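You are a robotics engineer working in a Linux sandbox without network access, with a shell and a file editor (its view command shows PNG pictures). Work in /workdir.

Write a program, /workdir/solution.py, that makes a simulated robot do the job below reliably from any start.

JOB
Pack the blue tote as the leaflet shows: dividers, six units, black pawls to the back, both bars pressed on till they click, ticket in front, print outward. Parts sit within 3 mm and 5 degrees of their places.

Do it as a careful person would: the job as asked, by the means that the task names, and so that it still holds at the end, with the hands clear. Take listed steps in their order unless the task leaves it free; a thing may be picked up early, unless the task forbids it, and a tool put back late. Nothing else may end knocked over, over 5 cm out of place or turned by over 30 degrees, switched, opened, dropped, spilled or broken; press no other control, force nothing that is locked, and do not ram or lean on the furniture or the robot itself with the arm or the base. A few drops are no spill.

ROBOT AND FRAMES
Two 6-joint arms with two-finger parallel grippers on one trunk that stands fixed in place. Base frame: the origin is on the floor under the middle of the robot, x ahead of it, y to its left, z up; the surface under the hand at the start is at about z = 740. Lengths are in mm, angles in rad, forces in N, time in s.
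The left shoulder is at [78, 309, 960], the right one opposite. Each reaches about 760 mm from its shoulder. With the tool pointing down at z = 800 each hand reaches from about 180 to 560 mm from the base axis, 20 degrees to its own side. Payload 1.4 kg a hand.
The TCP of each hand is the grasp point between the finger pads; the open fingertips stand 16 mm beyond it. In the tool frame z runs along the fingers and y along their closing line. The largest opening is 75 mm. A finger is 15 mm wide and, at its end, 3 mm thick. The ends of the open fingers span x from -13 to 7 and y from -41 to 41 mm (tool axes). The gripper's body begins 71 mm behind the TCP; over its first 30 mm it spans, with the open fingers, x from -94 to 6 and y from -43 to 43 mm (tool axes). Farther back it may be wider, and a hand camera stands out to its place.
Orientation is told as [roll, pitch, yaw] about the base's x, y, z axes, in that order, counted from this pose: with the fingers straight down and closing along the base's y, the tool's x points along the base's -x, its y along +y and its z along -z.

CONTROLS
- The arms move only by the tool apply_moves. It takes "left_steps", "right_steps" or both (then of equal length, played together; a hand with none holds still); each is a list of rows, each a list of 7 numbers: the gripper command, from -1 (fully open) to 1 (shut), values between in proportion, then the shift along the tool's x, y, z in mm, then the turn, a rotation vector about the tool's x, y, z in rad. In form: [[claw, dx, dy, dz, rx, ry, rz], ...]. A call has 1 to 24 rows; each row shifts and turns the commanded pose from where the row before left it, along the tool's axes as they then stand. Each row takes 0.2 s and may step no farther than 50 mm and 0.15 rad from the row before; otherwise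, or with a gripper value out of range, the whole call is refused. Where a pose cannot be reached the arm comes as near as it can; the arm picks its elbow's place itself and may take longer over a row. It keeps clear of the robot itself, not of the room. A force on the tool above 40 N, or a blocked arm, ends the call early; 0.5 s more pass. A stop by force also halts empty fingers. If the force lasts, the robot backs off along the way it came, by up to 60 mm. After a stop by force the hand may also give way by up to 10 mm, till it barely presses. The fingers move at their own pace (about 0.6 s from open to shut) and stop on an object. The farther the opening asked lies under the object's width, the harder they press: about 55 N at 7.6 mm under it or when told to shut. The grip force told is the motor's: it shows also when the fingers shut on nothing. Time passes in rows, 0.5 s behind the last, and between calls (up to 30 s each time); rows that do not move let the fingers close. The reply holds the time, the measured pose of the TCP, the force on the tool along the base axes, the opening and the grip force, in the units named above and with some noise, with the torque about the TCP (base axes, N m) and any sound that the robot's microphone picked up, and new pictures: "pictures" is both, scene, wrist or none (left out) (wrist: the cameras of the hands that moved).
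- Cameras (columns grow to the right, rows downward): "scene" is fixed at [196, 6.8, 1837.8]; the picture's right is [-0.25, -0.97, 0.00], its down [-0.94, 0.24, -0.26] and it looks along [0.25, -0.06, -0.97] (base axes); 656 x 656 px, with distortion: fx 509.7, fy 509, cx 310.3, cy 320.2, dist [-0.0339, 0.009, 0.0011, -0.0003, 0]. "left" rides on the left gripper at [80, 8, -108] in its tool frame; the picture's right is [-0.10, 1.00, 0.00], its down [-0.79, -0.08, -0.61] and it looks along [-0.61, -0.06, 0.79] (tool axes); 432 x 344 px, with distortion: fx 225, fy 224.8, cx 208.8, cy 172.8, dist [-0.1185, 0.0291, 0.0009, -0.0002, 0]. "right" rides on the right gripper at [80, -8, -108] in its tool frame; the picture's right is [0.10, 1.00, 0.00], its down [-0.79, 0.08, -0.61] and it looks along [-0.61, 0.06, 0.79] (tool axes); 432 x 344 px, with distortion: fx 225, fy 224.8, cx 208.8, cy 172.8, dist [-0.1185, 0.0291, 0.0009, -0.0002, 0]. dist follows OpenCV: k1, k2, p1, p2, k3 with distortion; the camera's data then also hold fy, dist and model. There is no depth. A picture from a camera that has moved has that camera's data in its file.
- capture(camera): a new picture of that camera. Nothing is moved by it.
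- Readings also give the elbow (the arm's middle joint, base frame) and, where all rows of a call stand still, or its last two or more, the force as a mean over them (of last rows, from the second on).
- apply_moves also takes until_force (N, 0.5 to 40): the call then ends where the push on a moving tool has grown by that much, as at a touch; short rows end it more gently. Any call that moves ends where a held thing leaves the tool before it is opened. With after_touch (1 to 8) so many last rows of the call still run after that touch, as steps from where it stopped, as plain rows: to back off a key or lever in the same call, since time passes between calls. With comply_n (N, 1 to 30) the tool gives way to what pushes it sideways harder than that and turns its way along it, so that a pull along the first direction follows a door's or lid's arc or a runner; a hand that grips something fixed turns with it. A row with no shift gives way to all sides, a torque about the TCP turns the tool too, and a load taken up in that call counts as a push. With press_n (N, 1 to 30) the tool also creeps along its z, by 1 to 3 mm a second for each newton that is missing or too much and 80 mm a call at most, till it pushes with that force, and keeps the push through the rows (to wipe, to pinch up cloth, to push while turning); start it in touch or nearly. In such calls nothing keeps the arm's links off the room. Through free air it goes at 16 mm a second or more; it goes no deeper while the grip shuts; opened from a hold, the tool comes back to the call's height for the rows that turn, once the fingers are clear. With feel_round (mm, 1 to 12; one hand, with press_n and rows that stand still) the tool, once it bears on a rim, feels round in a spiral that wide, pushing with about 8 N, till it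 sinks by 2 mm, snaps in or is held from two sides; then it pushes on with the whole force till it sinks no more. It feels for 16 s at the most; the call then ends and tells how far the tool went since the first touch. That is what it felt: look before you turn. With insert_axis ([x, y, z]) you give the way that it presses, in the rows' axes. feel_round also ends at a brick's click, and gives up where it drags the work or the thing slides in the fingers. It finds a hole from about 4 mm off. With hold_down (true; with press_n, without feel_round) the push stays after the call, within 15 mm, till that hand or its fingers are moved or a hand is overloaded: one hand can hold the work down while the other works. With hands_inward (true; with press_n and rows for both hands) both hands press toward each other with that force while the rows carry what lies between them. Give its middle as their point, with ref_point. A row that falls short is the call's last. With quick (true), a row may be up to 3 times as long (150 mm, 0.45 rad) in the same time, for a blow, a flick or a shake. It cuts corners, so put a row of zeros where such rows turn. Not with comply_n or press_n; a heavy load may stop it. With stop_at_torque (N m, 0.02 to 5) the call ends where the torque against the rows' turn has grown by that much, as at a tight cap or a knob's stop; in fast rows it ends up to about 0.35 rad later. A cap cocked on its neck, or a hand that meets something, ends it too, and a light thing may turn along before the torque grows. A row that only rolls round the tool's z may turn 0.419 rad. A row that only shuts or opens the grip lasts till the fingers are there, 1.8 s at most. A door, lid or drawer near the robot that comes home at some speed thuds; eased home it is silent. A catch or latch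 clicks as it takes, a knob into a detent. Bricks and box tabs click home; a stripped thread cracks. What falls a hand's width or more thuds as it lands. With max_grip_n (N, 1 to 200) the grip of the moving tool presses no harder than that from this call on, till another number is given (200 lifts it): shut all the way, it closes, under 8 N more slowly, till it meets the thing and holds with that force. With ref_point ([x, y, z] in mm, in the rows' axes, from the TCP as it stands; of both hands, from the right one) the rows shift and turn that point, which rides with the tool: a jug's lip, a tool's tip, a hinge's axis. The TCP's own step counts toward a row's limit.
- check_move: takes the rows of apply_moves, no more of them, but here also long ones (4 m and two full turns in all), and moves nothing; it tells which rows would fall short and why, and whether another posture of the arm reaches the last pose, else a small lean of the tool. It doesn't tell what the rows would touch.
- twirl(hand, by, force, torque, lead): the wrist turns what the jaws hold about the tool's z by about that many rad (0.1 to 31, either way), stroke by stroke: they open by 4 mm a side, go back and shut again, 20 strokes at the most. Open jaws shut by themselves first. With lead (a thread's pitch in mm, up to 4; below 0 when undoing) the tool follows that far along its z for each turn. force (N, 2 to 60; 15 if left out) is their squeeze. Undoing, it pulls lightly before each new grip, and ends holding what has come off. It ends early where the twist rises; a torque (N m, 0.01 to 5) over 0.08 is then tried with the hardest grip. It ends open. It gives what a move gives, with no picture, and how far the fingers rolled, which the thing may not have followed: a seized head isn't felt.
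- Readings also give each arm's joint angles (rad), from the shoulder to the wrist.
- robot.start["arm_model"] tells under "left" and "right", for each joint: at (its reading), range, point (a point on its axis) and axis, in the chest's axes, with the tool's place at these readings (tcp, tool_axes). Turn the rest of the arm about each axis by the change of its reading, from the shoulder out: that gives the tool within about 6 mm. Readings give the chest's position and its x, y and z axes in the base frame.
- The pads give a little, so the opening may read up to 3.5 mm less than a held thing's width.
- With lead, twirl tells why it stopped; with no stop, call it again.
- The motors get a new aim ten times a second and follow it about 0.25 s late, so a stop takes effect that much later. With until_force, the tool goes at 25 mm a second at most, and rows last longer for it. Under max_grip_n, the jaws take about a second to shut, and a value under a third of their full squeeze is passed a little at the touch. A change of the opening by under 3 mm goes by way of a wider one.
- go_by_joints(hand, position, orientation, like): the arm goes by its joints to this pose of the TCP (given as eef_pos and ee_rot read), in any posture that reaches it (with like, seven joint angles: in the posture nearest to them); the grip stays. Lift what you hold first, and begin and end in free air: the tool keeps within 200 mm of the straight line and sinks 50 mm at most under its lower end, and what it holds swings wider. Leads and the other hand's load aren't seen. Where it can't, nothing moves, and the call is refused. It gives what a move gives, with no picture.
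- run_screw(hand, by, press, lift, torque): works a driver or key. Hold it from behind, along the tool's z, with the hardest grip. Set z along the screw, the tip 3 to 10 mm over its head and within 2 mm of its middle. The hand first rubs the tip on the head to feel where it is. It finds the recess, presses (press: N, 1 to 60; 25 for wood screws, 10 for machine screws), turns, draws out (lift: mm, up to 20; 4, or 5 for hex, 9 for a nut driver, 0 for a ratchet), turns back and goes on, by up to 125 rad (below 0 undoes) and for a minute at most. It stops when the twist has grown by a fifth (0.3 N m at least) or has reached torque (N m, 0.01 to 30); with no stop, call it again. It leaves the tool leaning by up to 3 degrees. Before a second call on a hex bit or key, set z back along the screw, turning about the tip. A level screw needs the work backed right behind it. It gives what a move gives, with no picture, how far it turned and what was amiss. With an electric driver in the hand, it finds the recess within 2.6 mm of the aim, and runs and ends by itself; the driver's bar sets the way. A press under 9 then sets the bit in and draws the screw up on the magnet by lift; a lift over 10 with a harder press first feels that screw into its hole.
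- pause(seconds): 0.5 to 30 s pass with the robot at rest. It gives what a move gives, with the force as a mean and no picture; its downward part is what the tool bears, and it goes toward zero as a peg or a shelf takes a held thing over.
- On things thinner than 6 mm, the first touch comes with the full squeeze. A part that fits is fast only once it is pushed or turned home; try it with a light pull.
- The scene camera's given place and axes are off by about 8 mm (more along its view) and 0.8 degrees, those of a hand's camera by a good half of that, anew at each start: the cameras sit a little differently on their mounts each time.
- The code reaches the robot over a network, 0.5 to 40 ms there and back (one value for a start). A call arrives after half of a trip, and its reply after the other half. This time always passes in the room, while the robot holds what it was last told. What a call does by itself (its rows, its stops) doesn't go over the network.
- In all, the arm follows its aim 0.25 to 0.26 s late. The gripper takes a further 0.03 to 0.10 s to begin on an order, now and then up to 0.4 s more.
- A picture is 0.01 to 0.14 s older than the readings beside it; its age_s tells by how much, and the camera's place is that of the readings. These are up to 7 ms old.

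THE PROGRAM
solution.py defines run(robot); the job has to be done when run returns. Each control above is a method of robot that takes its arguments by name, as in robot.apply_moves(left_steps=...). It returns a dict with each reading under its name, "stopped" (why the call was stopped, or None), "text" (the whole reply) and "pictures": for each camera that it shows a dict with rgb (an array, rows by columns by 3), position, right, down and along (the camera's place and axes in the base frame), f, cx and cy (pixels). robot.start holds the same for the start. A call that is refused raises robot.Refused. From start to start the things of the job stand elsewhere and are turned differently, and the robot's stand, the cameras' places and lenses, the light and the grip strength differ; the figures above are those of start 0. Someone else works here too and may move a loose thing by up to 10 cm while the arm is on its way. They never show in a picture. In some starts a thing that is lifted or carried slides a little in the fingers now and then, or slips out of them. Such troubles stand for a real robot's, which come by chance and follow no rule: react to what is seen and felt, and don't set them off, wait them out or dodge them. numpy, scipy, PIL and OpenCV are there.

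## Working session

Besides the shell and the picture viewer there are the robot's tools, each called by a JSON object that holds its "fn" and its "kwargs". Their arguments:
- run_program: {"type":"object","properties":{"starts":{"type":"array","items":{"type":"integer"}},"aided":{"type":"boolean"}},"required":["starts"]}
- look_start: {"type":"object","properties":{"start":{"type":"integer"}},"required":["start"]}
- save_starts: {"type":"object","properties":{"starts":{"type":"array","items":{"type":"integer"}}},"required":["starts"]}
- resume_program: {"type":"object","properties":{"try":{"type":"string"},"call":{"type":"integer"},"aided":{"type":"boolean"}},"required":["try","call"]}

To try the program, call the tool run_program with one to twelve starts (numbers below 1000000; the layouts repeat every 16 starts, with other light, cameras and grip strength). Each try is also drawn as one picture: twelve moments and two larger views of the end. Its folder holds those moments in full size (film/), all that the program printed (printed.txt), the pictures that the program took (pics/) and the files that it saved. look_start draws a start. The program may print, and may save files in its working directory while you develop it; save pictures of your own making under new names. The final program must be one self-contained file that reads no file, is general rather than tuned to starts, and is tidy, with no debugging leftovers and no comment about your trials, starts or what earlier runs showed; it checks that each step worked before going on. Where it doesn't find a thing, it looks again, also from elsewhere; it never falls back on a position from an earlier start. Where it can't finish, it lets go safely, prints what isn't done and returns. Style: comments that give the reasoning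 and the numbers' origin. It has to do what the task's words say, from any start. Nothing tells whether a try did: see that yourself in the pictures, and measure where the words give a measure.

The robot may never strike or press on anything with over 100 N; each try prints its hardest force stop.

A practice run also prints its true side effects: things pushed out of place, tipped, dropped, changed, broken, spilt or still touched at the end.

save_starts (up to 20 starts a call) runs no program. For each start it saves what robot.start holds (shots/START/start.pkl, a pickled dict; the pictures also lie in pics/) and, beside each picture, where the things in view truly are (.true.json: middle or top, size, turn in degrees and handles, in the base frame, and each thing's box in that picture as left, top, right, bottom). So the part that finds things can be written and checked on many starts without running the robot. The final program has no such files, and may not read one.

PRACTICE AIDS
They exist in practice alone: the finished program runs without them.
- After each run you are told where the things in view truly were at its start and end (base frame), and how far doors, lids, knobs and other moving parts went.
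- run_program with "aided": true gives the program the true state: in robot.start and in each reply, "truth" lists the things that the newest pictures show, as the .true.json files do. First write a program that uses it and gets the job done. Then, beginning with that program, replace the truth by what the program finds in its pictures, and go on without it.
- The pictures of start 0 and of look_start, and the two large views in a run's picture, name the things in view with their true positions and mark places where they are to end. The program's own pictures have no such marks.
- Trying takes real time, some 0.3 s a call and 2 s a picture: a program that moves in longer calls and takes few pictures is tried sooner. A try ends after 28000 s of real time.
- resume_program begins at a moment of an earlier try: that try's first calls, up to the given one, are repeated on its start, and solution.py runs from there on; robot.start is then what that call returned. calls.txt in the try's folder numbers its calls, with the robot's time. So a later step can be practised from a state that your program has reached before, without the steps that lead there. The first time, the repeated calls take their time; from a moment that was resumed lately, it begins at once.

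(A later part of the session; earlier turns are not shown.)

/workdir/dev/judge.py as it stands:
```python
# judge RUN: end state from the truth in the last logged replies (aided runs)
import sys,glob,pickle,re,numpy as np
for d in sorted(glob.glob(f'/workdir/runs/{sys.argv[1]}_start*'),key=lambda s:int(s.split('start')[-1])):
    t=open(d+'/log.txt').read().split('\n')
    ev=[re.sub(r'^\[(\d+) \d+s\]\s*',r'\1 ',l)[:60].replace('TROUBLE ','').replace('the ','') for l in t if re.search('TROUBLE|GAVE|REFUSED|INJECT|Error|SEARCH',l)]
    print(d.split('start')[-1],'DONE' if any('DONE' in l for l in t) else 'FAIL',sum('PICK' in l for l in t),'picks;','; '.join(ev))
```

{"fn": "run_program", "kwargs": {"starts": [60,65,66,67,68,69,70,71,72,74,75,76], "aided": true}}

```text
start 60: the program ran to its end; ended at 834 s after 484 calls; force stops 0; side effects: none; picture: runs/033_start60/film.png
truly, at the start (base frame, mm): long divider middle [440.0, -253.0, 777.0], turned 0.0 degrees; short divider middle [467.0, -188.0, 777.0], turned -4.0 degrees; short divider middle [475.0, -215.0, 777.0], turned 0.0 degrees; finished ratchet unit middle [335.0, 234.0, 767.0], turned 15.0 degrees; finished ratchet unit middle [333.0, 351.0, 767.0], turned 3.0 degrees; finished ratchet unit middle [472.0, 226.0, 767.0], turned -173.0 degrees; finished ratchet unit middle [463.0, 363.0, 767.0], turned 5.0 degrees; finished ratchet unit middle [587.0, 237.0, 767.0], turned 0.0 degrees; finished ratchet unit middle [619.0, 344.0, 767.0], turned -178.0 degrees; lot ticket middle [328.0, -198.0, 789.0], turned -90.0 degrees; yellow stacking bar middle [440.0, -291.0, 753.0], turned -90.0 degrees; yellow stacking bar middle [440.0, -331.0, 753.0], turned -90.0 degrees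; folded blue t-shirt middle [319.0, 603.0, 769.0], turned -89.0 degrees; folded blue t-shirt middle [326.0, 606.0, 749.0], turned -91.0 degrees; blue tote middle [452.0, 15.0, 772.0], turned -90.0 degrees; leaflet middle [692.0, -25.0, 873.0], turned -90.0 degrees
truly, at the end (base frame, mm): long divider middle [452.0, 15.0, 769.0], turned 90.0 degrees; short divider middle [452.0, -29.0, 769.0], turned 0.0 degrees; short divider middle [452.0, 60.0, 769.0], turned 0.0 degrees; finished ratchet unit middle [503.0, -75.0, 771.0], turned -179.0 degrees; finished ratchet unit middle [504.0, 103.0, 771.0], turned -180.0 degrees; finished ratchet unit middle [399.0, 103.0, 771.0], turned -180.0 degrees; finished ratchet unit middle [503.0, 16.0, 771.0], turned -179.0 degrees; lot ticket middle [344.0, 14.0, 791.0], turned -90.0 degrees; yellow stacking bar middle [452.0, -74.0, 805.0], turned -90.0 degrees; yellow stacking bar middle [452.0, 104.0, 805.0], turned -90.0 degrees; blue tote middle [452.0, 15.0, 772.0], turned -90.0 degrees; jack board middle [304.0, -717.0, 755.0], turned -90.0 degrees; jack board middle [370.0, -717.0, 755.0], turned -90.0 degrees; jack board middle [304.0, -777.0, 755.0], turned -90.0 degrees; jack board middle [436.0, -717.0, 755.0], turned -90.0 degrees; jack board middle [370.0, -777.0, 755.0], turned -90.0 degrees

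start 65: the program ran to its end; ended at 883 s after 495 calls; force stops 0; side effects: none; picture: runs/033_start65/film.png
truly, at the start (base frame, mm): long divider middle [440.0, -253.0, 777.0], turned 0.0 degrees; short divider middle [475.0, -177.0, 777.0], turned 0.0 degrees; short divider middle [457.0, -218.0, 777.0], turned -4.0 degrees; finished ratchet unit middle [338.0, 230.0, 767.0], turned -3.0 degrees; finished ratchet unit middle [352.0, 337.0, 767.0], turned -3.0 degrees; finished ratchet unit middle [450.0, 239.0, 767.0], turned -174.0 degrees; finished ratchet unit middle [467.0, 365.0, 767.0], turned 8.0 degrees; finished ratchet unit middle [603.0, 241.0, 767.0], turned 2.0 degrees; finished ratchet unit middle [661.0, 351.0, 767.0], turned 163.0 degrees; lot ticket middle [328.0, -198.0, 789.0], turned -90.0 degrees; yellow stacking bar middle [440.0, -291.0, 753.0], turned -90.0 degrees; yellow stacking bar middle [440.0, -331.0, 753.0], turned -90.0 degrees; blue tote middle [452.0, 15.0, 772.0], turned -90.0 degrees; leaflet middle [695.0, -30.0, 873.0], turned -91.0 degrees; folded blue t-shirt middle [319.0, 603.0, 769.0], turned -89.0 degrees
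truly, at the end (base frame, mm): long divider middle [452.0, 15.0, 769.0], turned 90.0 degrees; short divider middle [453.0, -30.0, 769.0], turned 0.0 degrees; short divider middle [452.0, 60.0, 769.0], turned 0.0 degrees; finished ratchet unit middle [506.0, 103.0, 771.0], turned -180.0 degrees; finished ratchet unit middle [400.0, -75.0, 771.0], turned -180.0 degrees; finished ratchet unit middle [505.0, -74.0, 771.0], turned -180.0 degrees; finished ratchet unit middle [506.0, 15.0, 771.0], turned -180.0 degrees; finished ratchet unit middle [402.0, 103.0, 771.0], turned -179.0 degrees; finished ratchet unit middle [399.0, 15.0, 771.0], turned 180.0 degrees; lot ticket middle [344.0, 15.0, 791.0], turned -90.0 degrees; yellow stacking bar middle [452.0, -74.0, 805.0], turned -90.0 degrees; yellow stacking bar middle [452.0, 104.0, 805.0], turned -90.0 degrees; blue tote middle [452.0, 15.0, 772.0], turned -90.0 degrees; jack board middle [304.0, -717.0, 755.0], turned -90.0 degrees; jack board middle [370.0, -717.0, 755.0], turned -90.0 degrees; jack board middle [304.0, -777.0, 755.0], turned -90.0 degrees

start 66: the program ran to its end; ended at 1053 s after 630 calls; force stops 1, the hardest at 40 N; side effects: none; picture: runs/033_start66/film.png
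truly, at the start (base frame, mm): long divider middle [440.0, -303.0, 777.0], turned 0.0 degrees; short divider middle [475.0, -227.0, 777.0], turned 0.0 degrees; short divider middle [475.0, -250.0, 777.0], turned -1.0 degrees; finished ratchet unit middle [341.0, 177.0, 767.0], turned -12.0 degrees; finished ratchet unit middle [354.0, 287.0, 767.0], turned -1.0 degrees; finished ratchet unit middle [470.0, 197.0, 767.0], turned -179.0 degrees; finished ratchet unit middle [472.0, 302.0, 767.0], turned -4.0 degrees; finished ratchet unit middle [604.0, 193.0, 767.0], turned -3.0 degrees; finished ratchet unit middle [605.0, 304.0, 767.0], turned 168.0 degrees; lot ticket middle [328.0, -248.0, 789.0], turned -90.0 degrees; yellow stacking bar middle [440.0, -341.0, 753.0], turned -90.0 degrees; yellow stacking bar middle [440.0, -381.0, 753.0], turned -90.0 degrees; blue tote middle [452.0, -35.0, 772.0], turned -90.0 degrees; leaflet middle [697.0, -107.0, 873.0], turned -89.0 degrees
truly, at the end (base frame, mm): long divider middle [452.0, -34.0, 769.0], turned 90.0 degrees; short divider middle [452.0, -79.0, 769.0], turned 0.0 degrees; short divider middle [451.0, 10.0, 769.0], turned 0.0 degrees; finished ratchet unit middle [505.0, 54.0, 771.0], turned -180.0 degrees; finished ratchet unit middle [504.0, -123.0, 771.0], turned -179.0 degrees; finished ratchet unit middle [504.0, -35.0, 771.0], turned 180.0 degrees; finished ratchet unit middle [399.0, -123.0, 771.0], turned 180.0 degrees; lot ticket middle [343.0, -33.0, 791.0], turned -91.0 degrees; yellow stacking bar middle [451.0, -123.0, 805.0], turned -90.0 degrees; yellow stacking bar middle [452.0, 55.0, 805.0], turned -90.0 degrees; blue tote middle [451.0, -34.0, 772.0], turned -90.0 degrees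; jack board middle [304.0, -767.0, 755.0], turned -90.0 degrees; jack board middle [370.0, -767.0, 755.0], turned -90.0 degrees; jack board middle [436.0, -767.0, 755.0], turned -90.0 degrees; jack board middle [370.0, -827.0, 755.0], turned -90.0 degrees

start 67: the program ran to its end; ended at 1121 s after 643 calls; force stops 0; side effects: none; picture: runs/033_start67/film.png
truly, at the start (base frame, mm): long divider middle [540.0, -303.0, 777.0], turned 0.0 degrees; short divider middle [574.0, -240.0, 777.0], turned 2.0 degrees; short divider middle [575.0, -265.0, 777.0], turned 0.0 degrees; finished ratchet unit middle [431.0, 193.0, 767.0], turned -1.0 degrees; finished ratchet unit middle [440.0, 297.0, 767.0], turned -12.0 degrees; finished ratchet unit middle [553.0, 181.0, 767.0], turned 179.0 degrees; finished ratchet unit middle [563.0, 292.0, 767.0], turned 6.0 degrees; finished ratchet unit middle [748.0, 194.0, 767.0], turned 5.0 degrees; finished ratchet unit middle [712.0, 303.0, 767.0], turned -175.0 degrees; lot ticket middle [428.0, -248.0, 789.0], turned -90.0 degrees; yellow stacking bar middle [540.0, -341.0, 753.0], turned -90.0 degrees; yellow stacking bar middle [540.0, -381.0, 753.0], turned -90.0 degrees; folded blue t-shirt middle [419.0, 553.0, 769.0], turned -89.0 degrees; folded blue t-shirt middle [426.0, 556.0, 749.0], turned -91.0 degrees; jack board middle [404.0, -767.0, 755.0], turned -90.0 degrees; jack board middle [470.0, -767.0, 755.0], turned -90.0 degrees
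truly, at the end (base frame, mm): long divider middle [553.0, -35.0, 769.0], turned 90.0 degrees; short divider middle [553.0, -79.0, 769.0], turned 0.0 degrees; short divider middle [553.0, 10.0, 769.0], turned 0.0 degrees; finished ratchet unit middle [603.0, -123.0, 771.0], turned -179.0 degrees; finished ratchet unit middle [604.0, -33.0, 771.0], turned 180.0 degrees; finished ratchet unit middle [499.0, -123.0, 771.0], turned 179.0 degrees; finished ratchet unit middle [607.0, 54.0, 771.0], turned -179.0 degrees; finished ratchet unit middle [499.0, 54.0, 771.0], turned 180.0 degrees; finished ratchet unit middle [501.0, -34.0, 771.0], turned -180.0 degrees; lot ticket middle [445.0, -35.0, 791.0], turned -90.0 degrees; yellow stacking bar middle [552.0, -124.0, 805.0], turned -90.0 degrees; yellow stacking bar middle [553.0, 54.0, 805.0], turned -90.0 degrees; folded blue t-shirt middle [419.0, 553.0, 769.0], turned -89.0 degrees; folded blue t-shirt middle [426.0, 556.0, 749.0], turned -91.0 degrees; jack board middle [404.0, -767.0, 755.0], turned -90.0 degrees; jack board middle [470.0, -767.0, 755.0], turned -90.0 degrees

start 68: the program ran to its end; ended at 871 s after 501 calls; force stops 0; side effects: none; picture: runs/033_start68/film.png
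truly, at the start (base frame, mm): long divider middle [490.0, -253.0, 777.0], turned 0.0 degrees; short divider middle [525.0, -177.0, 777.0], turned 0.0 degrees; short divider middle [500.0, -225.0, 777.0], turned -3.0 degrees; finished ratchet unit middle [380.0, 238.0, 767.0], turned 5.0 degrees; finished ratchet unit middle [402.0, 348.0, 767.0], turned 0.0 degrees; finished ratchet unit middle [501.0, 224.0, 767.0], turned -168.0 degrees; finished ratchet unit middle [516.0, 328.0, 767.0], turned 6.0 degrees; finished ratchet unit middle [653.0, 242.0, 767.0], turned -5.0 degrees; finished ratchet unit middle [683.0, 361.0, 767.0], turned -175.0 degrees; lot ticket middle [378.0, -198.0, 789.0], turned -90.0 degrees; yellow stacking bar middle [490.0, -291.0, 753.0], turned -90.0 degrees; yellow stacking bar middle [490.0, -331.0, 753.0], turned -90.0 degrees; blue tote middle [502.0, 15.0, 772.0], turned -90.0 degrees
truly, at the end (base frame, mm): long divider middle [502.0, 15.0, 769.0], turned 90.0 degrees; short divider middle [502.0, 60.0, 769.0], turned 0.0 degrees; short divider middle [502.0, -29.0, 769.0], turned 0.0 degrees; finished ratchet unit middle [555.0, 104.0, 771.0], turned -180.0 degrees; finished ratchet unit middle [450.0, -74.0, 771.0], turned -180.0 degrees; finished ratchet unit middle [555.0, -75.0, 771.0], turned -180.0 degrees; finished ratchet unit middle [450.0, 14.0, 771.0], turned -179.0 degrees; finished ratchet unit middle [450.0, 104.0, 771.0], turned -179.0 degrees; finished ratchet unit middle [552.0, 16.0, 771.0], turned 180.0 degrees; lot ticket middle [394.0, 15.0, 791.0], turned -90.0 degrees; yellow stacking bar middle [502.0, -74.0, 805.0], turned -90.0 degrees; yellow stacking bar middle [502.0, 104.0, 805.0], turned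 -90.0 degrees; blue tote middle [502.0, 15.0, 772.0], turned -90.0 degrees; jack board middle [354.0, -717.0, 755.0], turned -90.0 degrees; jack board middle [420.0, -717.0, 755.0], turned -90.0 degrees; jack board middle [354.0, -777.0, 755.0], turned -90.0 degrees

start 69: the program ran to its end; ended at 872 s after 492 calls; force stops 0; side effects: none; picture: runs/033_start69/film.png
truly, at the start (base frame, mm): long divider middle [440.0, -203.0, 777.0], turned 0.0 degrees; short divider middle [475.0, -127.0, 777.0], turned 0.0 degrees; short divider middle [475.0, -165.0, 777.0], turned 0.0 degrees; finished ratchet unit middle [338.0, 292.0, 767.0], turned 2.0 degrees; finished ratchet unit middle [342.0, 397.0, 767.0], turned -7.0 degrees; finished ratchet unit middle [461.0, 279.0, 767.0], turned -160.0 degrees; finished ratchet unit middle [459.0, 390.0, 767.0], turned 1.0 degrees; finished ratchet unit middle [587.0, 287.0, 767.0], turned 0.0 degrees; finished ratchet unit middle [686.0, 387.0, 767.0], turned 171.0 degrees; lot ticket middle [328.0, -148.0, 789.0], turned -90.0 degrees; yellow stacking bar middle [440.0, -241.0, 753.0], turned -90.0 degrees; yellow stacking bar middle [440.0, -281.0, 753.0], turned -90.0 degrees; blue tote middle [452.0, 65.0, 772.0], turned -90.0 degrees; jack board middle [304.0, -667.0, 755.0], turned -90.0 degrees; jack board middle [370.0, -667.0, 755.0], turned -90.0 degrees; jack board middle [436.0, -667.0, 755.0], turned -90.0 degrees
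truly, at the end (base frame, mm): long divider middle [452.0, 65.0, 769.0], turned 90.0 degrees; short divider middle [452.0, 110.0, 769.0], turned 0.0 degrees; short divider middle [452.0, 20.0, 769.0], turned 0.0 degrees; finished ratchet unit middle [504.0, 153.0, 771.0], turned -180.0 degrees; finished ratchet unit middle [399.0, -24.0, 771.0], turned -180.0 degrees; finished ratchet unit middle [504.0, -24.0, 771.0], turned 180.0 degrees; finished ratchet unit middle [503.0, 65.0, 771.0], turned -180.0 degrees; finished ratchet unit middle [399.0, 66.0, 771.0], turned -180.0 degrees; finished ratchet unit middle [398.0, 154.0, 771.0], turned 180.0 degrees; lot ticket middle [343.0, 64.0, 791.0], turned -90.0 degrees; yellow stacking bar middle [452.0, 154.0, 805.0], turned -90.0 degrees; yellow stacking bar middle [452.0, -24.0, 805.0], turned -90.0 degrees; jack board middle [304.0, -667.0, 755.0], turned -90.0 degrees; blue tote middle [452.0, 65.0, 772.0], turned -90.0 degrees; jack board middle [370.0, -667.0, 755.0], turned -90.0 degrees; jack board middle [304.0, -727.0, 755.0], turned -90.0 degrees

start 70: the program ran to its end; ended at 990 s after 568 calls; force stops 0; side effects: none; picture: runs/033_start70/film.png
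truly, at the start (base frame, mm): long divider middle [490.0, -303.0, 777.0], turned 0.0 degrees; short divider middle [525.0, -227.0, 777.0], turned 0.0 degrees; short divider middle [506.0, -253.0, 777.0], turned -1.0 degrees; finished ratchet unit middle [402.0, 175.0, 767.0], turned -1.0 degrees; finished ratchet unit middle [382.0, 287.0, 767.0], turned 12.0 degrees; finished ratchet unit middle [516.0, 180.0, 767.0], turned -178.0 degrees; finished ratchet unit middle [518.0, 298.0, 767.0], turned 5.0 degrees; finished ratchet unit middle [650.0, 194.0, 767.0], turned 5.0 degrees; finished ratchet unit middle [676.0, 306.0, 767.0], turned 165.0 degrees; lot ticket middle [378.0, -248.0, 789.0], turned -90.0 degrees; yellow stacking bar middle [490.0, -341.0, 753.0], turned -90.0 degrees; yellow stacking bar middle [490.0, -381.0, 753.0], turned -90.0 degrees; folded blue t-shirt middle [369.0, 553.0, 769.0], turned -89.0 degrees; folded blue t-shirt middle [376.0, 556.0, 749.0], turned -91.0 degrees; jack board middle [354.0, -767.0, 755.0], turned -90.0 degrees; jack board middle [420.0, -767.0, 755.0], turned -90.0 degrees
truly, at the end (base frame, mm): long divider middle [502.0, -35.0, 769.0], turned 90.0 degrees; short divider middle [501.0, 10.0, 769.0], turned 0.0 degrees; finished ratchet unit middle [555.0, -36.0, 771.0], turned -179.0 degrees; finished ratchet unit middle [553.0, 54.0, 771.0], turned -179.0 degrees; finished ratchet unit middle [449.0, 54.0, 771.0], turned -180.0 degrees; finished ratchet unit middle [447.0, -123.0, 771.0], turned -180.0 degrees; lot ticket middle [394.0, -34.0, 791.0], turned -90.0 degrees; yellow stacking bar middle [502.0, -124.0, 805.0], turned -90.0 degrees; yellow stacking bar middle [502.0, 54.0, 805.0], turned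 -90.0 degrees; folded blue t-shirt middle [369.0, 553.0, 769.0], turned -89.0 degrees; folded blue t-shirt middle [376.0, 556.0, 749.0], turned -91.0 degrees; jack board middle [354.0, -767.0, 755.0], turned -90.0 degrees; jack board middle [420.0, -767.0, 755.0], turned -90.0 degrees; jack board middle [354.0, -827.0, 755.0], turned -90.0 degrees; jack board middle [486.0, -767.0, 755.0], turned -90.0 degrees; jack board middle [420.0, -827.0, 755.0], turned -90.0 degrees

start 71: the program ran to its end; ended at 1055 s after 620 calls; force stops 0; side effects: none; picture: runs/033_start71/film.png
truly, at the start (base frame, mm): long divider middle [540.0, -253.0, 777.0], turned 0.0 degrees; short divider middle [555.0, -186.0, 777.0], turned 1.0 degrees; short divider middle [569.0, -228.0, 777.0], turned 2.0 degrees; finished ratchet unit middle [447.0, 226.0, 767.0], turned 6.0 degrees; finished ratchet unit middle [442.0, 342.0, 767.0], turned -7.0 degrees; finished ratchet unit middle [568.0, 230.0, 767.0], turned -178.0 degrees; finished ratchet unit middle [575.0, 363.0, 767.0], turned 0.0 degrees; finished ratchet unit middle [714.0, 241.0, 767.0], turned 1.0 degrees; finished ratchet unit middle [710.0, 358.0, 767.0], turned 169.0 degrees; lot ticket middle [428.0, -198.0, 789.0], turned -90.0 degrees; yellow stacking bar middle [540.0, -291.0, 753.0], turned -90.0 degrees; yellow stacking bar middle [540.0, -331.0, 753.0], turned -90.0 degrees; folded blue t-shirt middle [418.0, 603.0, 769.0], turned -89.0 degrees; folded blue t-shirt middle [425.0, 606.0, 749.0], turned -91.0 degrees; jack board middle [404.0, -717.0, 755.0], turned -90.0 degrees; jack board middle [470.0, -717.0, 755.0], turned -90.0 degrees
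truly, at the end (base frame, mm): long divider middle [553.0, 16.0, 769.0], turned 90.0 degrees; short divider middle [554.0, -28.0, 769.0], turned 0.0 degrees; short divider middle [554.0, 61.0, 769.0], turned 0.0 degrees; finished ratchet unit middle [607.0, -73.0, 771.0], turned -180.0 degrees; finished ratchet unit middle [605.0, 15.0, 771.0], turned -179.0 degrees; finished ratchet unit middle [500.0, -73.0, 771.0], turned -180.0 degrees; finished ratchet unit middle [499.0, 16.0, 771.0], turned -180.0 degrees; finished ratchet unit middle [500.0, 104.0, 771.0], turned -180.0 degrees; finished ratchet unit middle [605.0, 105.0, 771.0], turned -180.0 degrees; lot ticket middle [446.0, 16.0, 791.0], turned -90.0 degrees; yellow stacking bar middle [553.0, -73.0, 805.0], turned -90.0 degrees; yellow stacking bar middle [553.0, 105.0, 805.0], turned -90.0 degrees; folded blue t-shirt middle [418.0, 603.0, 769.0], turned -89.0 degrees; folded blue t-shirt middle [425.0, 606.0, 749.0], turned -91.0 degrees; jack board middle [404.0, -717.0, 755.0], turned -90.0 degrees; jack board middle [470.0, -717.0, 755.0], turned -90.0 degrees

start 72: the program ran to its end; ended at 992 s after 579 calls; force stops 0; side effects: none; picture: runs/033_start72/film.png
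truly, at the start (base frame, mm): long divider middle [490.0, -203.0, 777.0], turned 0.0 degrees; short divider middle [526.0, -140.0, 777.0], turned 3.0 degrees; short divider middle [525.0, -165.0, 777.0], turned 0.0 degrees; finished ratchet unit middle [400.0, 284.0, 767.0], turned 4.0 degrees; finished ratchet unit middle [390.0, 389.0, 767.0], turned -6.0 degrees; finished ratchet unit middle [509.0, 288.0, 767.0], turned -180.0 degrees; finished ratchet unit middle [505.0, 406.0, 767.0], turned 9.0 degrees; finished ratchet unit middle [692.0, 293.0, 767.0], turned 4.0 degrees; finished ratchet unit middle [653.0, 395.0, 767.0], turned 174.0 degrees; lot ticket middle [378.0, -148.0, 789.0], turned -90.0 degrees; yellow stacking bar middle [490.0, -241.0, 753.0], turned -90.0 degrees; yellow stacking bar middle [490.0, -281.0, 753.0], turned -90.0 degrees; blue tote middle [502.0, 65.0, 772.0], turned -90.0 degrees; jack board middle [354.0, -667.0, 755.0], turned -90.0 degrees; jack board middle [420.0, -667.0, 755.0], turned -90.0 degrees; jack board middle [354.0, -727.0, 755.0], turned -90.0 degrees
truly, at the end (base frame, mm): long divider middle [503.0, 66.0, 769.0], turned 90.0 degrees; short divider middle [503.0, 111.0, 769.0], turned 0.0 degrees; short divider middle [503.0, 22.0, 769.0], turned 0.0 degrees; finished ratchet unit middle [449.0, 66.0, 771.0], turned -180.0 degrees; finished ratchet unit middle [449.0, -23.0, 771.0], turned -180.0 degrees; finished ratchet unit middle [555.0, -23.0, 771.0], turned -179.0 degrees; finished ratchet unit middle [556.0, 154.0, 771.0], turned -179.0 degrees; finished ratchet unit middle [451.0, 155.0, 771.0], turned -180.0 degrees; finished ratchet unit middle [553.0, 67.0, 771.0], turned 180.0 degrees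; lot ticket middle [395.0, 66.0, 791.0], turned -90.0 degrees; yellow stacking bar middle [503.0, 155.0, 805.0], turned -90.0 degrees; yellow stacking bar middle [502.0, -23.0, 805.0], turned -90.0 degrees; blue tote middle [503.0, 66.0, 772.0], turned -90.0 degrees; jack board middle [354.0, -667.0, 755.0], turned -90.0 degrees; jack board middle [420.0, -667.0, 755.0], turned -90.0 degrees; jack board middle [354.0, -727.0, 755.0], turned -90.0 degrees

start 74: the program ran to its end; ended at 457 s after 201 calls; force stops 0; side effects: long divider on the floor; picture: runs/033_start74/film.png
truly, at the start (base frame, mm): long divider middle [540.0, -203.0, 777.0], turned 0.0 degrees; short divider middle [575.0, -127.0, 777.0], turned 0.0 degrees; short divider middle [566.0, -181.0, 777.0], turned -1.0 degrees; finished ratchet unit middle [444.0, 272.0, 767.0], turned 3.0 degrees; finished ratchet unit middle [434.0, 374.0, 767.0], turned -7.0 degrees; finished ratchet unit middle [569.0, 277.0, 767.0], turned -177.0 degrees; finished ratchet unit middle [545.0, 407.0, 767.0], turned -1.0 degrees; finished ratchet unit middle [687.0, 287.0, 767.0], turned 0.0 degrees; finished ratchet unit middle [715.0, 391.0, 767.0], turned 171.0 degrees; lot ticket middle [428.0, -148.0, 789.0], turned -90.0 degrees; yellow stacking bar middle [540.0, -241.0, 753.0], turned -90.0 degrees; yellow stacking bar middle [540.0, -281.0, 753.0], turned -90.0 degrees; folded blue t-shirt middle [418.0, 653.0, 769.0], turned -89.0 degrees; folded blue t-shirt middle [425.0, 656.0, 749.0], turned -91.0 degrees; jack board middle [404.0, -667.0, 755.0], turned -90.0 degrees; jack board middle [470.0, -667.0, 755.0], turned -90.0 degrees
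truly, at the end (base frame, mm): long divider middle [368.0, -189.0, 1.0], turned 163.0 degrees; short divider middle [575.0, -127.0, 777.0], turned 0.0 degrees; short divider middle [566.0, -181.0, 777.0], turned -1.0 degrees; finished ratchet unit middle [444.0, 272.0, 767.0], turned 3.0 degrees; finished ratchet unit middle [434.0, 374.0, 767.0], turned -7.0 degrees; finished ratchet unit middle [569.0, 277.0, 767.0], turned -177.0 degrees; finished ratchet unit middle [545.0, 407.0, 767.0], turned -1.0 degrees; finished ratchet unit middle [687.0, 287.0, 767.0], turned 0.0 degrees; finished ratchet unit middle [715.0, 391.0, 767.0], turned 171.0 degrees; lot ticket middle [428.0, -148.0, 789.0], turned -90.0 degrees; yellow stacking bar middle [540.0, -241.0, 753.0], turned -90.0 degrees; yellow stacking bar middle [540.0, -281.0, 753.0], turned -90.0 degrees; folded blue t-shirt middle [418.0, 653.0, 769.0], turned -89.0 degrees; folded blue t-shirt middle [425.0, 656.0, 749.0], turned -91.0 degrees; jack board middle [404.0, -667.0, 755.0], turned -90.0 degrees; jack board middle [404.0, -727.0, 755.0], turned -90.0 degrees
GAVE UP the long divider was not found ['long divider']

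start 75: the program ran to its end; ended at 1022 s after 577 calls; force stops 0; side effects: none; picture: runs/033_start75/film.png
truly, at the start (base frame, mm): long divider middle [540.0, -253.0, 777.0], turned 0.0 degrees; short divider middle [575.0, -177.0, 777.0], turned 0.0 degrees; short divider middle [570.0, -211.0, 777.0], turned -4.0 degrees; finished ratchet unit middle [425.0, 238.0, 767.0], turned -7.0 degrees; finished ratchet unit middle [442.0, 361.0, 767.0], turned -3.0 degrees; finished ratchet unit middle [552.0, 234.0, 767.0], turned 168.0 degrees; finished ratchet unit middle [573.0, 354.0, 767.0], turned 6.0 degrees; finished ratchet unit middle [687.0, 237.0, 767.0], turned 0.0 degrees; finished ratchet unit middle [701.0, 362.0, 767.0], turned 177.0 degrees; lot ticket middle [428.0, -198.0, 789.0], turned -90.0 degrees; yellow stacking bar middle [540.0, -291.0, 753.0], turned -90.0 degrees; yellow stacking bar middle [540.0, -331.0, 753.0], turned -90.0 degrees; blue tote middle [552.0, 15.0, 772.0], turned -90.0 degrees; jack board middle [404.0, -717.0, 755.0], turned -90.0 degrees; jack board middle [470.0, -717.0, 755.0], turned -90.0 degrees; jack board middle [404.0, -777.0, 755.0], turned -90.0 degrees
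truly, at the end (base frame, mm): long divider middle [553.0, 16.0, 769.0], turned 90.0 degrees; short divider middle [554.0, -28.0, 769.0], turned 0.0 degrees; short divider middle [553.0, 61.0, 769.0], turned 0.0 degrees; finished ratchet unit middle [606.0, -73.0, 771.0], turned 179.0 degrees; finished ratchet unit middle [606.0, 15.0, 771.0], turned -179.0 degrees; finished ratchet unit middle [501.0, -74.0, 771.0], turned -180.0 degrees; finished ratchet unit middle [501.0, 15.0, 771.0], turned -180.0 degrees; finished ratchet unit middle [501.0, 105.0, 771.0], turned -180.0 degrees; finished ratchet unit middle [607.0, 105.0, 771.0], turned -180.0 degrees; lot ticket middle [445.0, 16.0, 791.0], turned -90.0 degrees; yellow stacking bar middle [553.0, -73.0, 805.0], turned -90.0 degrees; yellow stacking bar middle [553.0, 105.0, 805.0], turned -90.0 degrees; folded blue t-shirt middle [418.0, 603.0, 769.0], turned -89.0 degrees; folded blue t-shirt middle [425.0, 606.0, 749.0], turned -91.0 degrees; jack board middle [404.0, -717.0, 755.0], turned -90.0 degrees; jack board middle [470.0, -717.0, 755.0], turned -90.0 degrees

start 76: the program ran to its end; ended at 852 s after 488 calls; force stops 0; side effects: none; picture: runs/033_start76/film.png
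truly, at the start (base frame, mm): long divider middle [440.0, -253.0, 777.0], turned 0.0 degrees; short divider middle [467.0, -188.0, 777.0], turned -4.0 degrees; short divider middle [475.0, -215.0, 777.0], turned 0.0 degrees; finished ratchet unit middle [335.0, 234.0, 767.0], turned 15.0 degrees; finished ratchet unit middle [333.0, 351.0, 767.0], turned 3.0 degrees; finished ratchet unit middle [472.0, 226.0, 767.0], turned -173.0 degrees; finished ratchet unit middle [463.0, 363.0, 767.0], turned 5.0 degrees; finished ratchet unit middle [587.0, 237.0, 767.0], turned 0.0 degrees; finished ratchet unit middle [619.0, 344.0, 767.0], turned -178.0 degrees; lot ticket middle [328.0, -198.0, 789.0], turned -90.0 degrees; yellow stacking bar middle [440.0, -291.0, 753.0], turned -90.0 degrees; yellow stacking bar middle [440.0, -331.0, 753.0], turned -90.0 degrees; folded blue t-shirt middle [319.0, 603.0, 769.0], turned -89.0 degrees; folded blue t-shirt middle [326.0, 606.0, 749.0], turned -91.0 degrees; jack board middle [304.0, -717.0, 755.0], turned -90.0 degrees; jack board middle [370.0, -717.0, 755.0], turned -90.0 degrees
truly, at the end (base frame, mm): long divider middle [452.0, 14.0, 769.0], turned 90.0 degrees; short divider middle [453.0, -30.0, 769.0], turned 0.0 degrees; short divider middle [452.0, 59.0, 769.0], turned 0.0 degrees; finished ratchet unit middle [399.0, 14.0, 771.0], turned -180.0 degrees; finished ratchet unit middle [400.0, -75.0, 771.0], turned -180.0 degrees; finished ratchet unit middle [505.0, -74.0, 771.0], turned -180.0 degrees; finished ratchet unit middle [503.0, 103.0, 771.0], turned -180.0 degrees; finished ratchet unit middle [398.0, 104.0, 771.0], turned -180.0 degrees; finished ratchet unit middle [503.0, 15.0, 771.0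], turned -179.0 degrees; lot ticket middle [344.0, 14.0, 791.0], turned -90.0 degrees; yellow stacking bar middle [452.0, -75.0, 805.0], turned -90.0 degrees; yellow stacking bar middle [452.0, 103.0, 805.0], turned -90.0 degrees; blue tote middle [452.0, 14.0, 772.0], turned -90.0 degrees; jack board middle [304.0, -717.0, 755.0], turned -90.0 degrees; jack board middle [370.0, -717.0, 755.0], turned -90.0 degrees; jack board middle [304.0, -777.0, 755.0], turned -90.0 degrees
```

```bash
cd /workdir && python dev/judge.py 033 | cut -c1-500
```

```text
60 DONE 12 picks; 
65 DONE 12 picks; 
66 DONE 15 picks; 167 short divider does not go in; 199 short divider does not go in; 217 short divider does not go in; 457 left arm did not get there: stopped in row 1
67 DONE 18 picks; 172 unit is not where it was; 172 SEARCH unit [427.4 189.8 740. ] r[  0.   -0.  177.5]
68 DONE 13 picks; 
69 DONE 12 picks; 
70 DONE 15 picks; 
71 DONE 15 picks; 474 bar does not go in; 490 bar does not go in; 511 bar does not go in
72 DONE 15 picks; 
74 FAIL 1 picks; 56 right arm did not get there: stopped in row 2; 58 SEARCH long divider [ 375.6 -229.4  910.1] r[-8.2 33.8  8; 79 long divider was not found; 79 SEARCH long divider [ 375.6 -229.4  910.1] r[-8.2 33.8  8; 99 long divider was not found; 99 SEARCH long divider [ 375.6 -229.4  910.1] r[-8.2 33.8  8; 119 long divider was not found; 119 SEARCH long divider [ 375.6 -229.4  910.1] r[-8.2 33.8  ; 139 long divider was not found; 139 SEARCH long divider [ 375.6 -229.4  910.1] r[-8.2 33.8 
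75 DONE 15 picks; 
76 DONE 12 picks; 
```

```bash
cd /workdir; ls; wc -l src/*.py; python dev/judge.py 033; grep -n "" runs/033_start74/log.txt | sed -n 1,90p | cut -c1-220
```

```text
bak
dev
pics
runs
shots
solution.py
src
start0
v
   209 src/a_geom.py
   297 src/b_shapes.py
   329 src/c_vision.py
   336 src/d_arm.py
   149 src/e_bench.py
   103 src/e_parts.py
   203 src/f_find.py
   276 src/g_hands.py
   275 src/h_job.py
  2177 total
60 DONE 12 picks; 
65 DONE 12 picks; 
66 DONE 15 picks; 167 short divider does not go in; 199 short divider does not go in; 217 short divider does not go in; 457 left arm did not get there: stopped in row 1
67 DONE 18 picks; 172 unit is not where it was; 172 SEARCH unit [427.4 189.8 740. ] r[  0.   -0.  177.5]
68 DONE 13 picks; 
69 DONE 12 picks; 
70 DONE 15 picks; 
71 DONE 15 picks; 474 bar does not go in; 490 bar does not go in; 511 bar does not go in
72 DONE 15 picks; 
74 FAIL 1 picks; 56 right arm did not get there: stopped in row 2; 58 SEARCH long divider [ 375.6 -229.4  910.1] r[-8.2 33.8  8; 79 long divider was not found; 79 SEARCH long divider [ 375.6 -229.4  910.1] r[-8.2 33.8  8; 99 long divider was not found; 99 SEARCH long divider [ 375.6 -229.4  910.1] r[-8.2 33.8  8; 119 long divider was not found; 119 SEARCH long divider [ 375.6 -229.4  910.1] r[-8.2 33.8  ; 139 long divider was not found; 139 SEARCH long divider [ 375.6 -229.4  910.1] r[-8.2 33.8  ; 159 long divider was not found; 159 SEARCH long divider [ 375.6 -229.4  910.1] r[-8.2 33.8  ; 179 long divider was not found; 179 SEARCH long divider [ 375.6 -229.4  910.1] r[-8.2 33.8  ; 199 long divider was not found; 199 GAVE UP long divider was not found
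75 DONE 15 picks; 
76 DONE 12 picks; 
1:[0 0s] see#1 True  doubt 14.1 [ 0.1 -0.3  0.4] r[-0.1 -0.  -0. ]
2:[0 0s] see#2 True  doubt 14.1 [ 0.3 -0.6 -1. ] r[ 0.  -0.1 -0.4]
3:[3 9s] see#3 True tote:0.75 doubt 14.0 [-4.9 -1.7 13.8] r[ 0.  -0.2  0.4]
4:[3 9s] see#4 True bar:0.90 bar:0.97 tote:0.76 doubt 9.2 [ 2.2 -2.2  1.5] r[-0.2 -0.   0.4]
5:[6 19s] see#5 True tote:0.77 doubt 17.7 [ 3.3  7.3 -1.5] r[ 1.1 -0.9 -0.9]
6:[6 19s] see#6 True  doubt 0.3 [ 0.1 -0.   0. ] r[-0. -0. -0.]
7:[9 24s] see#7 True tote:0.75 doubt 1.7 [1.5 2.5 0.2] r[ 0.3 -0.2  0.4]
8:[9 24s] see#8 True  doubt 0.2 [ 0. -0.  0.] r[-0. -0. -0.]
9:[13 33s] see#9 True tote:0.80 doubt 1.7 [ 1.6 -1.3  1.3] r[-0.2 -0.3 -0. ]
10:[13 33s] see#10 True  doubt 0.2 [0. 0. 0.] r[ 0. -0. -0.]
11:[16 39s] see#11 True tote:0.78 doubt 1.9 [0.6 0.2 0.9] r[-0.2 -0.1  0.1]
12:[16 39s] see#12 True  doubt 0.2 [0. 0. 0.] r[ 0. -0. -0.]
13:[19 46s] see#13 True unit:0.76 doubt 3.1 [ 0.5 -0.7 -0.1] r[-0.   0.  -1.7]
14:[19 46s] see#14 True unit:0.67 doubt 2.8 [ 0.6 -0.3 -0. ] r[-0.   0.  -0.5]
15:[19 46s] see#15 True unit:0.67 doubt 2.7 [0.4 0.6 0.1] r[ 0.  -0.   2.3]
16:[19 46s] see#16 True unit:0.66 doubt 2.7 [0.4 1.  0.1] r[-0.   0.  -6.7]
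17:[19 46s] see#17 True unit:0.71 doubt 2.7 [0.7 1.4 0. ] r[-0.   0.   2.2]
18:[19 46s] see#18 True unit:0.77 doubt 2.5 [ 0.1  0.7 -0. ] r[-0.  -0.   5.4]
19:[23 62s] see#19 True tote:0.80 doubt 19.7 [-0.4 -1.6 -4.6] r[-1.2  0.4  0.2]
20:[23 62s] see#20 True  doubt 0.4 [0.1 0.  0. ] r[ 0.  -0.1 -0. ]
21:[26 68s] see#21 True tote:0.87 doubt 2.0 [ 0.6 -1.4 -0.8] r[-0.4  0.1 -0.3]
22:[26 68s] see#22 True  doubt 0.2 [0. 0. 0.] r[ 0. -0. -0.]
23:[29 74s] see#23 True tote:0.81 doubt 1.7 [ 1.1 -1.3  0.2] r[ 0.   0.  -0.2]
24:[29 74s] see#24 True  doubt 0.2 [ 0. -0.  0.] r[-0. -0. -0.]
25:[32 78s] see#25 True tote:0.76 doubt 1.3 [ 0.4 -0.7  0.2] r[-0.  -0.  -0.1]
26:[32 78s] see#26 True  doubt 0.2 [0. 0. 0.] r[ 0. -0. -0.]
27:[35 82s] see#27 True rack:0.94 tote:0.84 long:0.81 bar:0.86 bar:0.86 ticket:0.75 doubt 5.9 [-1.1  2.8 -1. ] r[-0.   0.1 -0. ]
28:[39 89s] see#28 True rack:0.62 tote:0.81 long:0.84 bar:0.89 bar:1.00 ticket:0.88 doubt 2.6 [-0.1 -0.2  0.2] r[-0.1 -0.2 -0. ]
29:[42 94s] see#29 True rack:0.63 tote:0.77 long:0.71 bar:1.00 bar:0.99 ticket:0.99 doubt 2.6 [ 0.1 -0.1 -0.1] r[0.1 0.2 0. ]
30:[42 94s] choose short divider True [ 565.4 -184.1  752. ] r[ 0.1  0.1 -0.7]
31:[42 94s] choose short divider True [ 574.2 -129.3  751.9] r[0.  0.1 0.1]
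32:[42 94s] choose short divider True [ 565.4 -184.1  752. ] r[ 0.1  0.1 -0.7]
33:[42 94s] PICK right long divider [ 538.9 -205.9] 0 tip [-60.    0.   38.6] lean 45
34:[46 118s] see#30 True long:0.89 tote:0.82 rack:1.00 doubt 2.7 [-0.2 -0.2  0.3] r[ 0.  -0.   0.1]
35:[48 121s]   move right by [ -0.6  -0.1 -43.4] err [-0.5  0.5 -0.8] r[0.1 0.2 0.1] F [ 0.7 -0.7 -1.1] 
36:[49 121s] see#31 True long:0.71 tote:0.79 rack:0.85 doubt 2.0 [1.3 0.8 1.2] r[ 0.1 -0.1 -0.1]
37:[50 124s]   move right by [  3.    0.5 -27.6] err [ 0.2 -0.5  0.3] r[-0.1 -0.  -0.3] F [ 0.9 -0.4  0.2] 
38:[50 124s]   aim True in 0: 0.7 -> [-0.   0.7 -0.   0.1 -0.   0.2]
39:[51 125s]   land 0 err [-0.3 -0.8 -0. ] F [-0.8 -0.4 -0.2] 
40:[53 129s]   move right by [ 0.  0. 78.] err [-2.6 -0.2 -2.7] r[-0.   0.5  0.1] F [-0.2 -0.8 -0.5] 
41:[53 129s]   width 1.5
42:[56 143s]   robot: heard: thud, thud, thud | stopped in row 24 (right hand): the held thing left the tool; the commanded pose is now the measured one
43:[56 143s] TROUBLE the right arm did not get there: stopped in row 24 (right hand): the held thing left the tool; the commanded pose is now the measured one
44:[58 145s] SEARCH long divider [ 375.6 -229.4  910.1] r[-8.2 33.8  8.2]
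45:[62 149s] see#32 True tote:0.81 rack:0.90 doubt 1.0
46:[65 155s] see#33 True tote:0.82 rack:0.82 doubt 0.7
47:[69 164s] see#34 True tote:0.85 rack:0.97 doubt 1.0
48:[69 164s] choose long divider False 
49:[72 171s] see#35 True tote:0.84 rack:0.90 doubt 1.2
50:[75 177s] see#36 True tote:0.74 rack:1.00 doubt 0.8
51:[79 186s] see#37 True tote:0.91 rack:0.79 doubt 1.1
52:[79 186s] choose long divider False 
53:[79 186s] TROUBLE the long divider was not found
54:[79 186s] TRUTHS [([368.0, -189.0, 1.0], 163.0, 90)]
55:[79 186s] SEARCH long divider [ 375.6 -229.4  910.1] r[-8.2 33.8  8.2]
56:[82 191s] see#38 True tote:0.81 rack:0.90 doubt 0.8
57:[85 198s] see#39 True tote:0.81 rack:0.85 doubt 0.7
58:[89 206s] see#40 True tote:0.86 rack:0.97 doubt 1.0
59:[89 206s] choose long divider False 
60:[92 213s] see#41 True tote:0.83 rack:0.88 doubt 1.1
61:[95 219s] see#42 True tote:0.68 rack:1.00 doubt 0.7
62:[99 229s] see#43 True tote:0.91 rack:0.81 doubt 1.0
63:[99 229s] choose long divider False 
64:[99 229s] TROUBLE the long divider was not found
65:[99 229s] TRUTHS [([368.0, -189.0, 1.0], 163.0, 90)]
66:[99 229s] SEARCH long divider [ 375.6 -229.4  910.1] r[-8.2 33.8  8.2]
67:[102 234s] see#44 True tote:0.82 rack:0.90 doubt 0.8
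68:[105 240s] see#45 True tote:0.83 rack:0.87 doubt 0.6
69:[109 249s] see#46 True tote:0.86 rack:0.97 doubt 0.9
70:[109 249s] choose long divider False 
71:[112 257s] see#47 True tote:0.83 rack:0.90 doubt 1.1
72:[115 263s] see#48 True tote:0.69 rack:1.00 doubt 0.7
73:[119 272s] see#49 True tote:0.91 rack:0.77 doubt 1.0
74:[119 272s] choose long divider False 
75:[119 272s] TROUBLE the long divider was not found
76:[119 272s] TRUTHS [([368.0, -189.0, 1.0], 163.0, 90)]
77:[119 272s] SEARCH long divider [ 375.6 -229.4  910.1] r[-8.2 33.8  8.2]
78:[122 278s] see#50 True tote:0.80 rack:0.90 doubt 0.8
79:[125 284s] see#51 True tote:0.81 rack:0.82 doubt 0.6
80:[129 293s] see#52 True tote:0.86 rack:0.95 doubt 0.9
81:[129 293s] choose long divider False 
82:[132 300s] see#53 True tote:0.86 rack:0.87 doubt 1.1
83:[135 307s] see#54 True tote:0.66 rack:1.00 doubt 0.7
84:[139 316s] see#55 True tote:0.91 rack:0.74 doubt 1.0
85:[139 316s] choose long divider False 
86:[139 316s] TROUBLE the long divider was not found
87:[139 316s] TRUTHS [([368.0, -189.0, 1.0], 163.0, 90)]
88:[139 316s] SEARCH long divider [ 375.6 -229.4  910.1] r[-8.2 33.8  8.2]
89:[142 322s] see#56 True tote:0.83 rack:0.90 doubt 0.8
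90:[145 328s] see#57 True tote:0.81 rack:0.84 doubt 0.6
```

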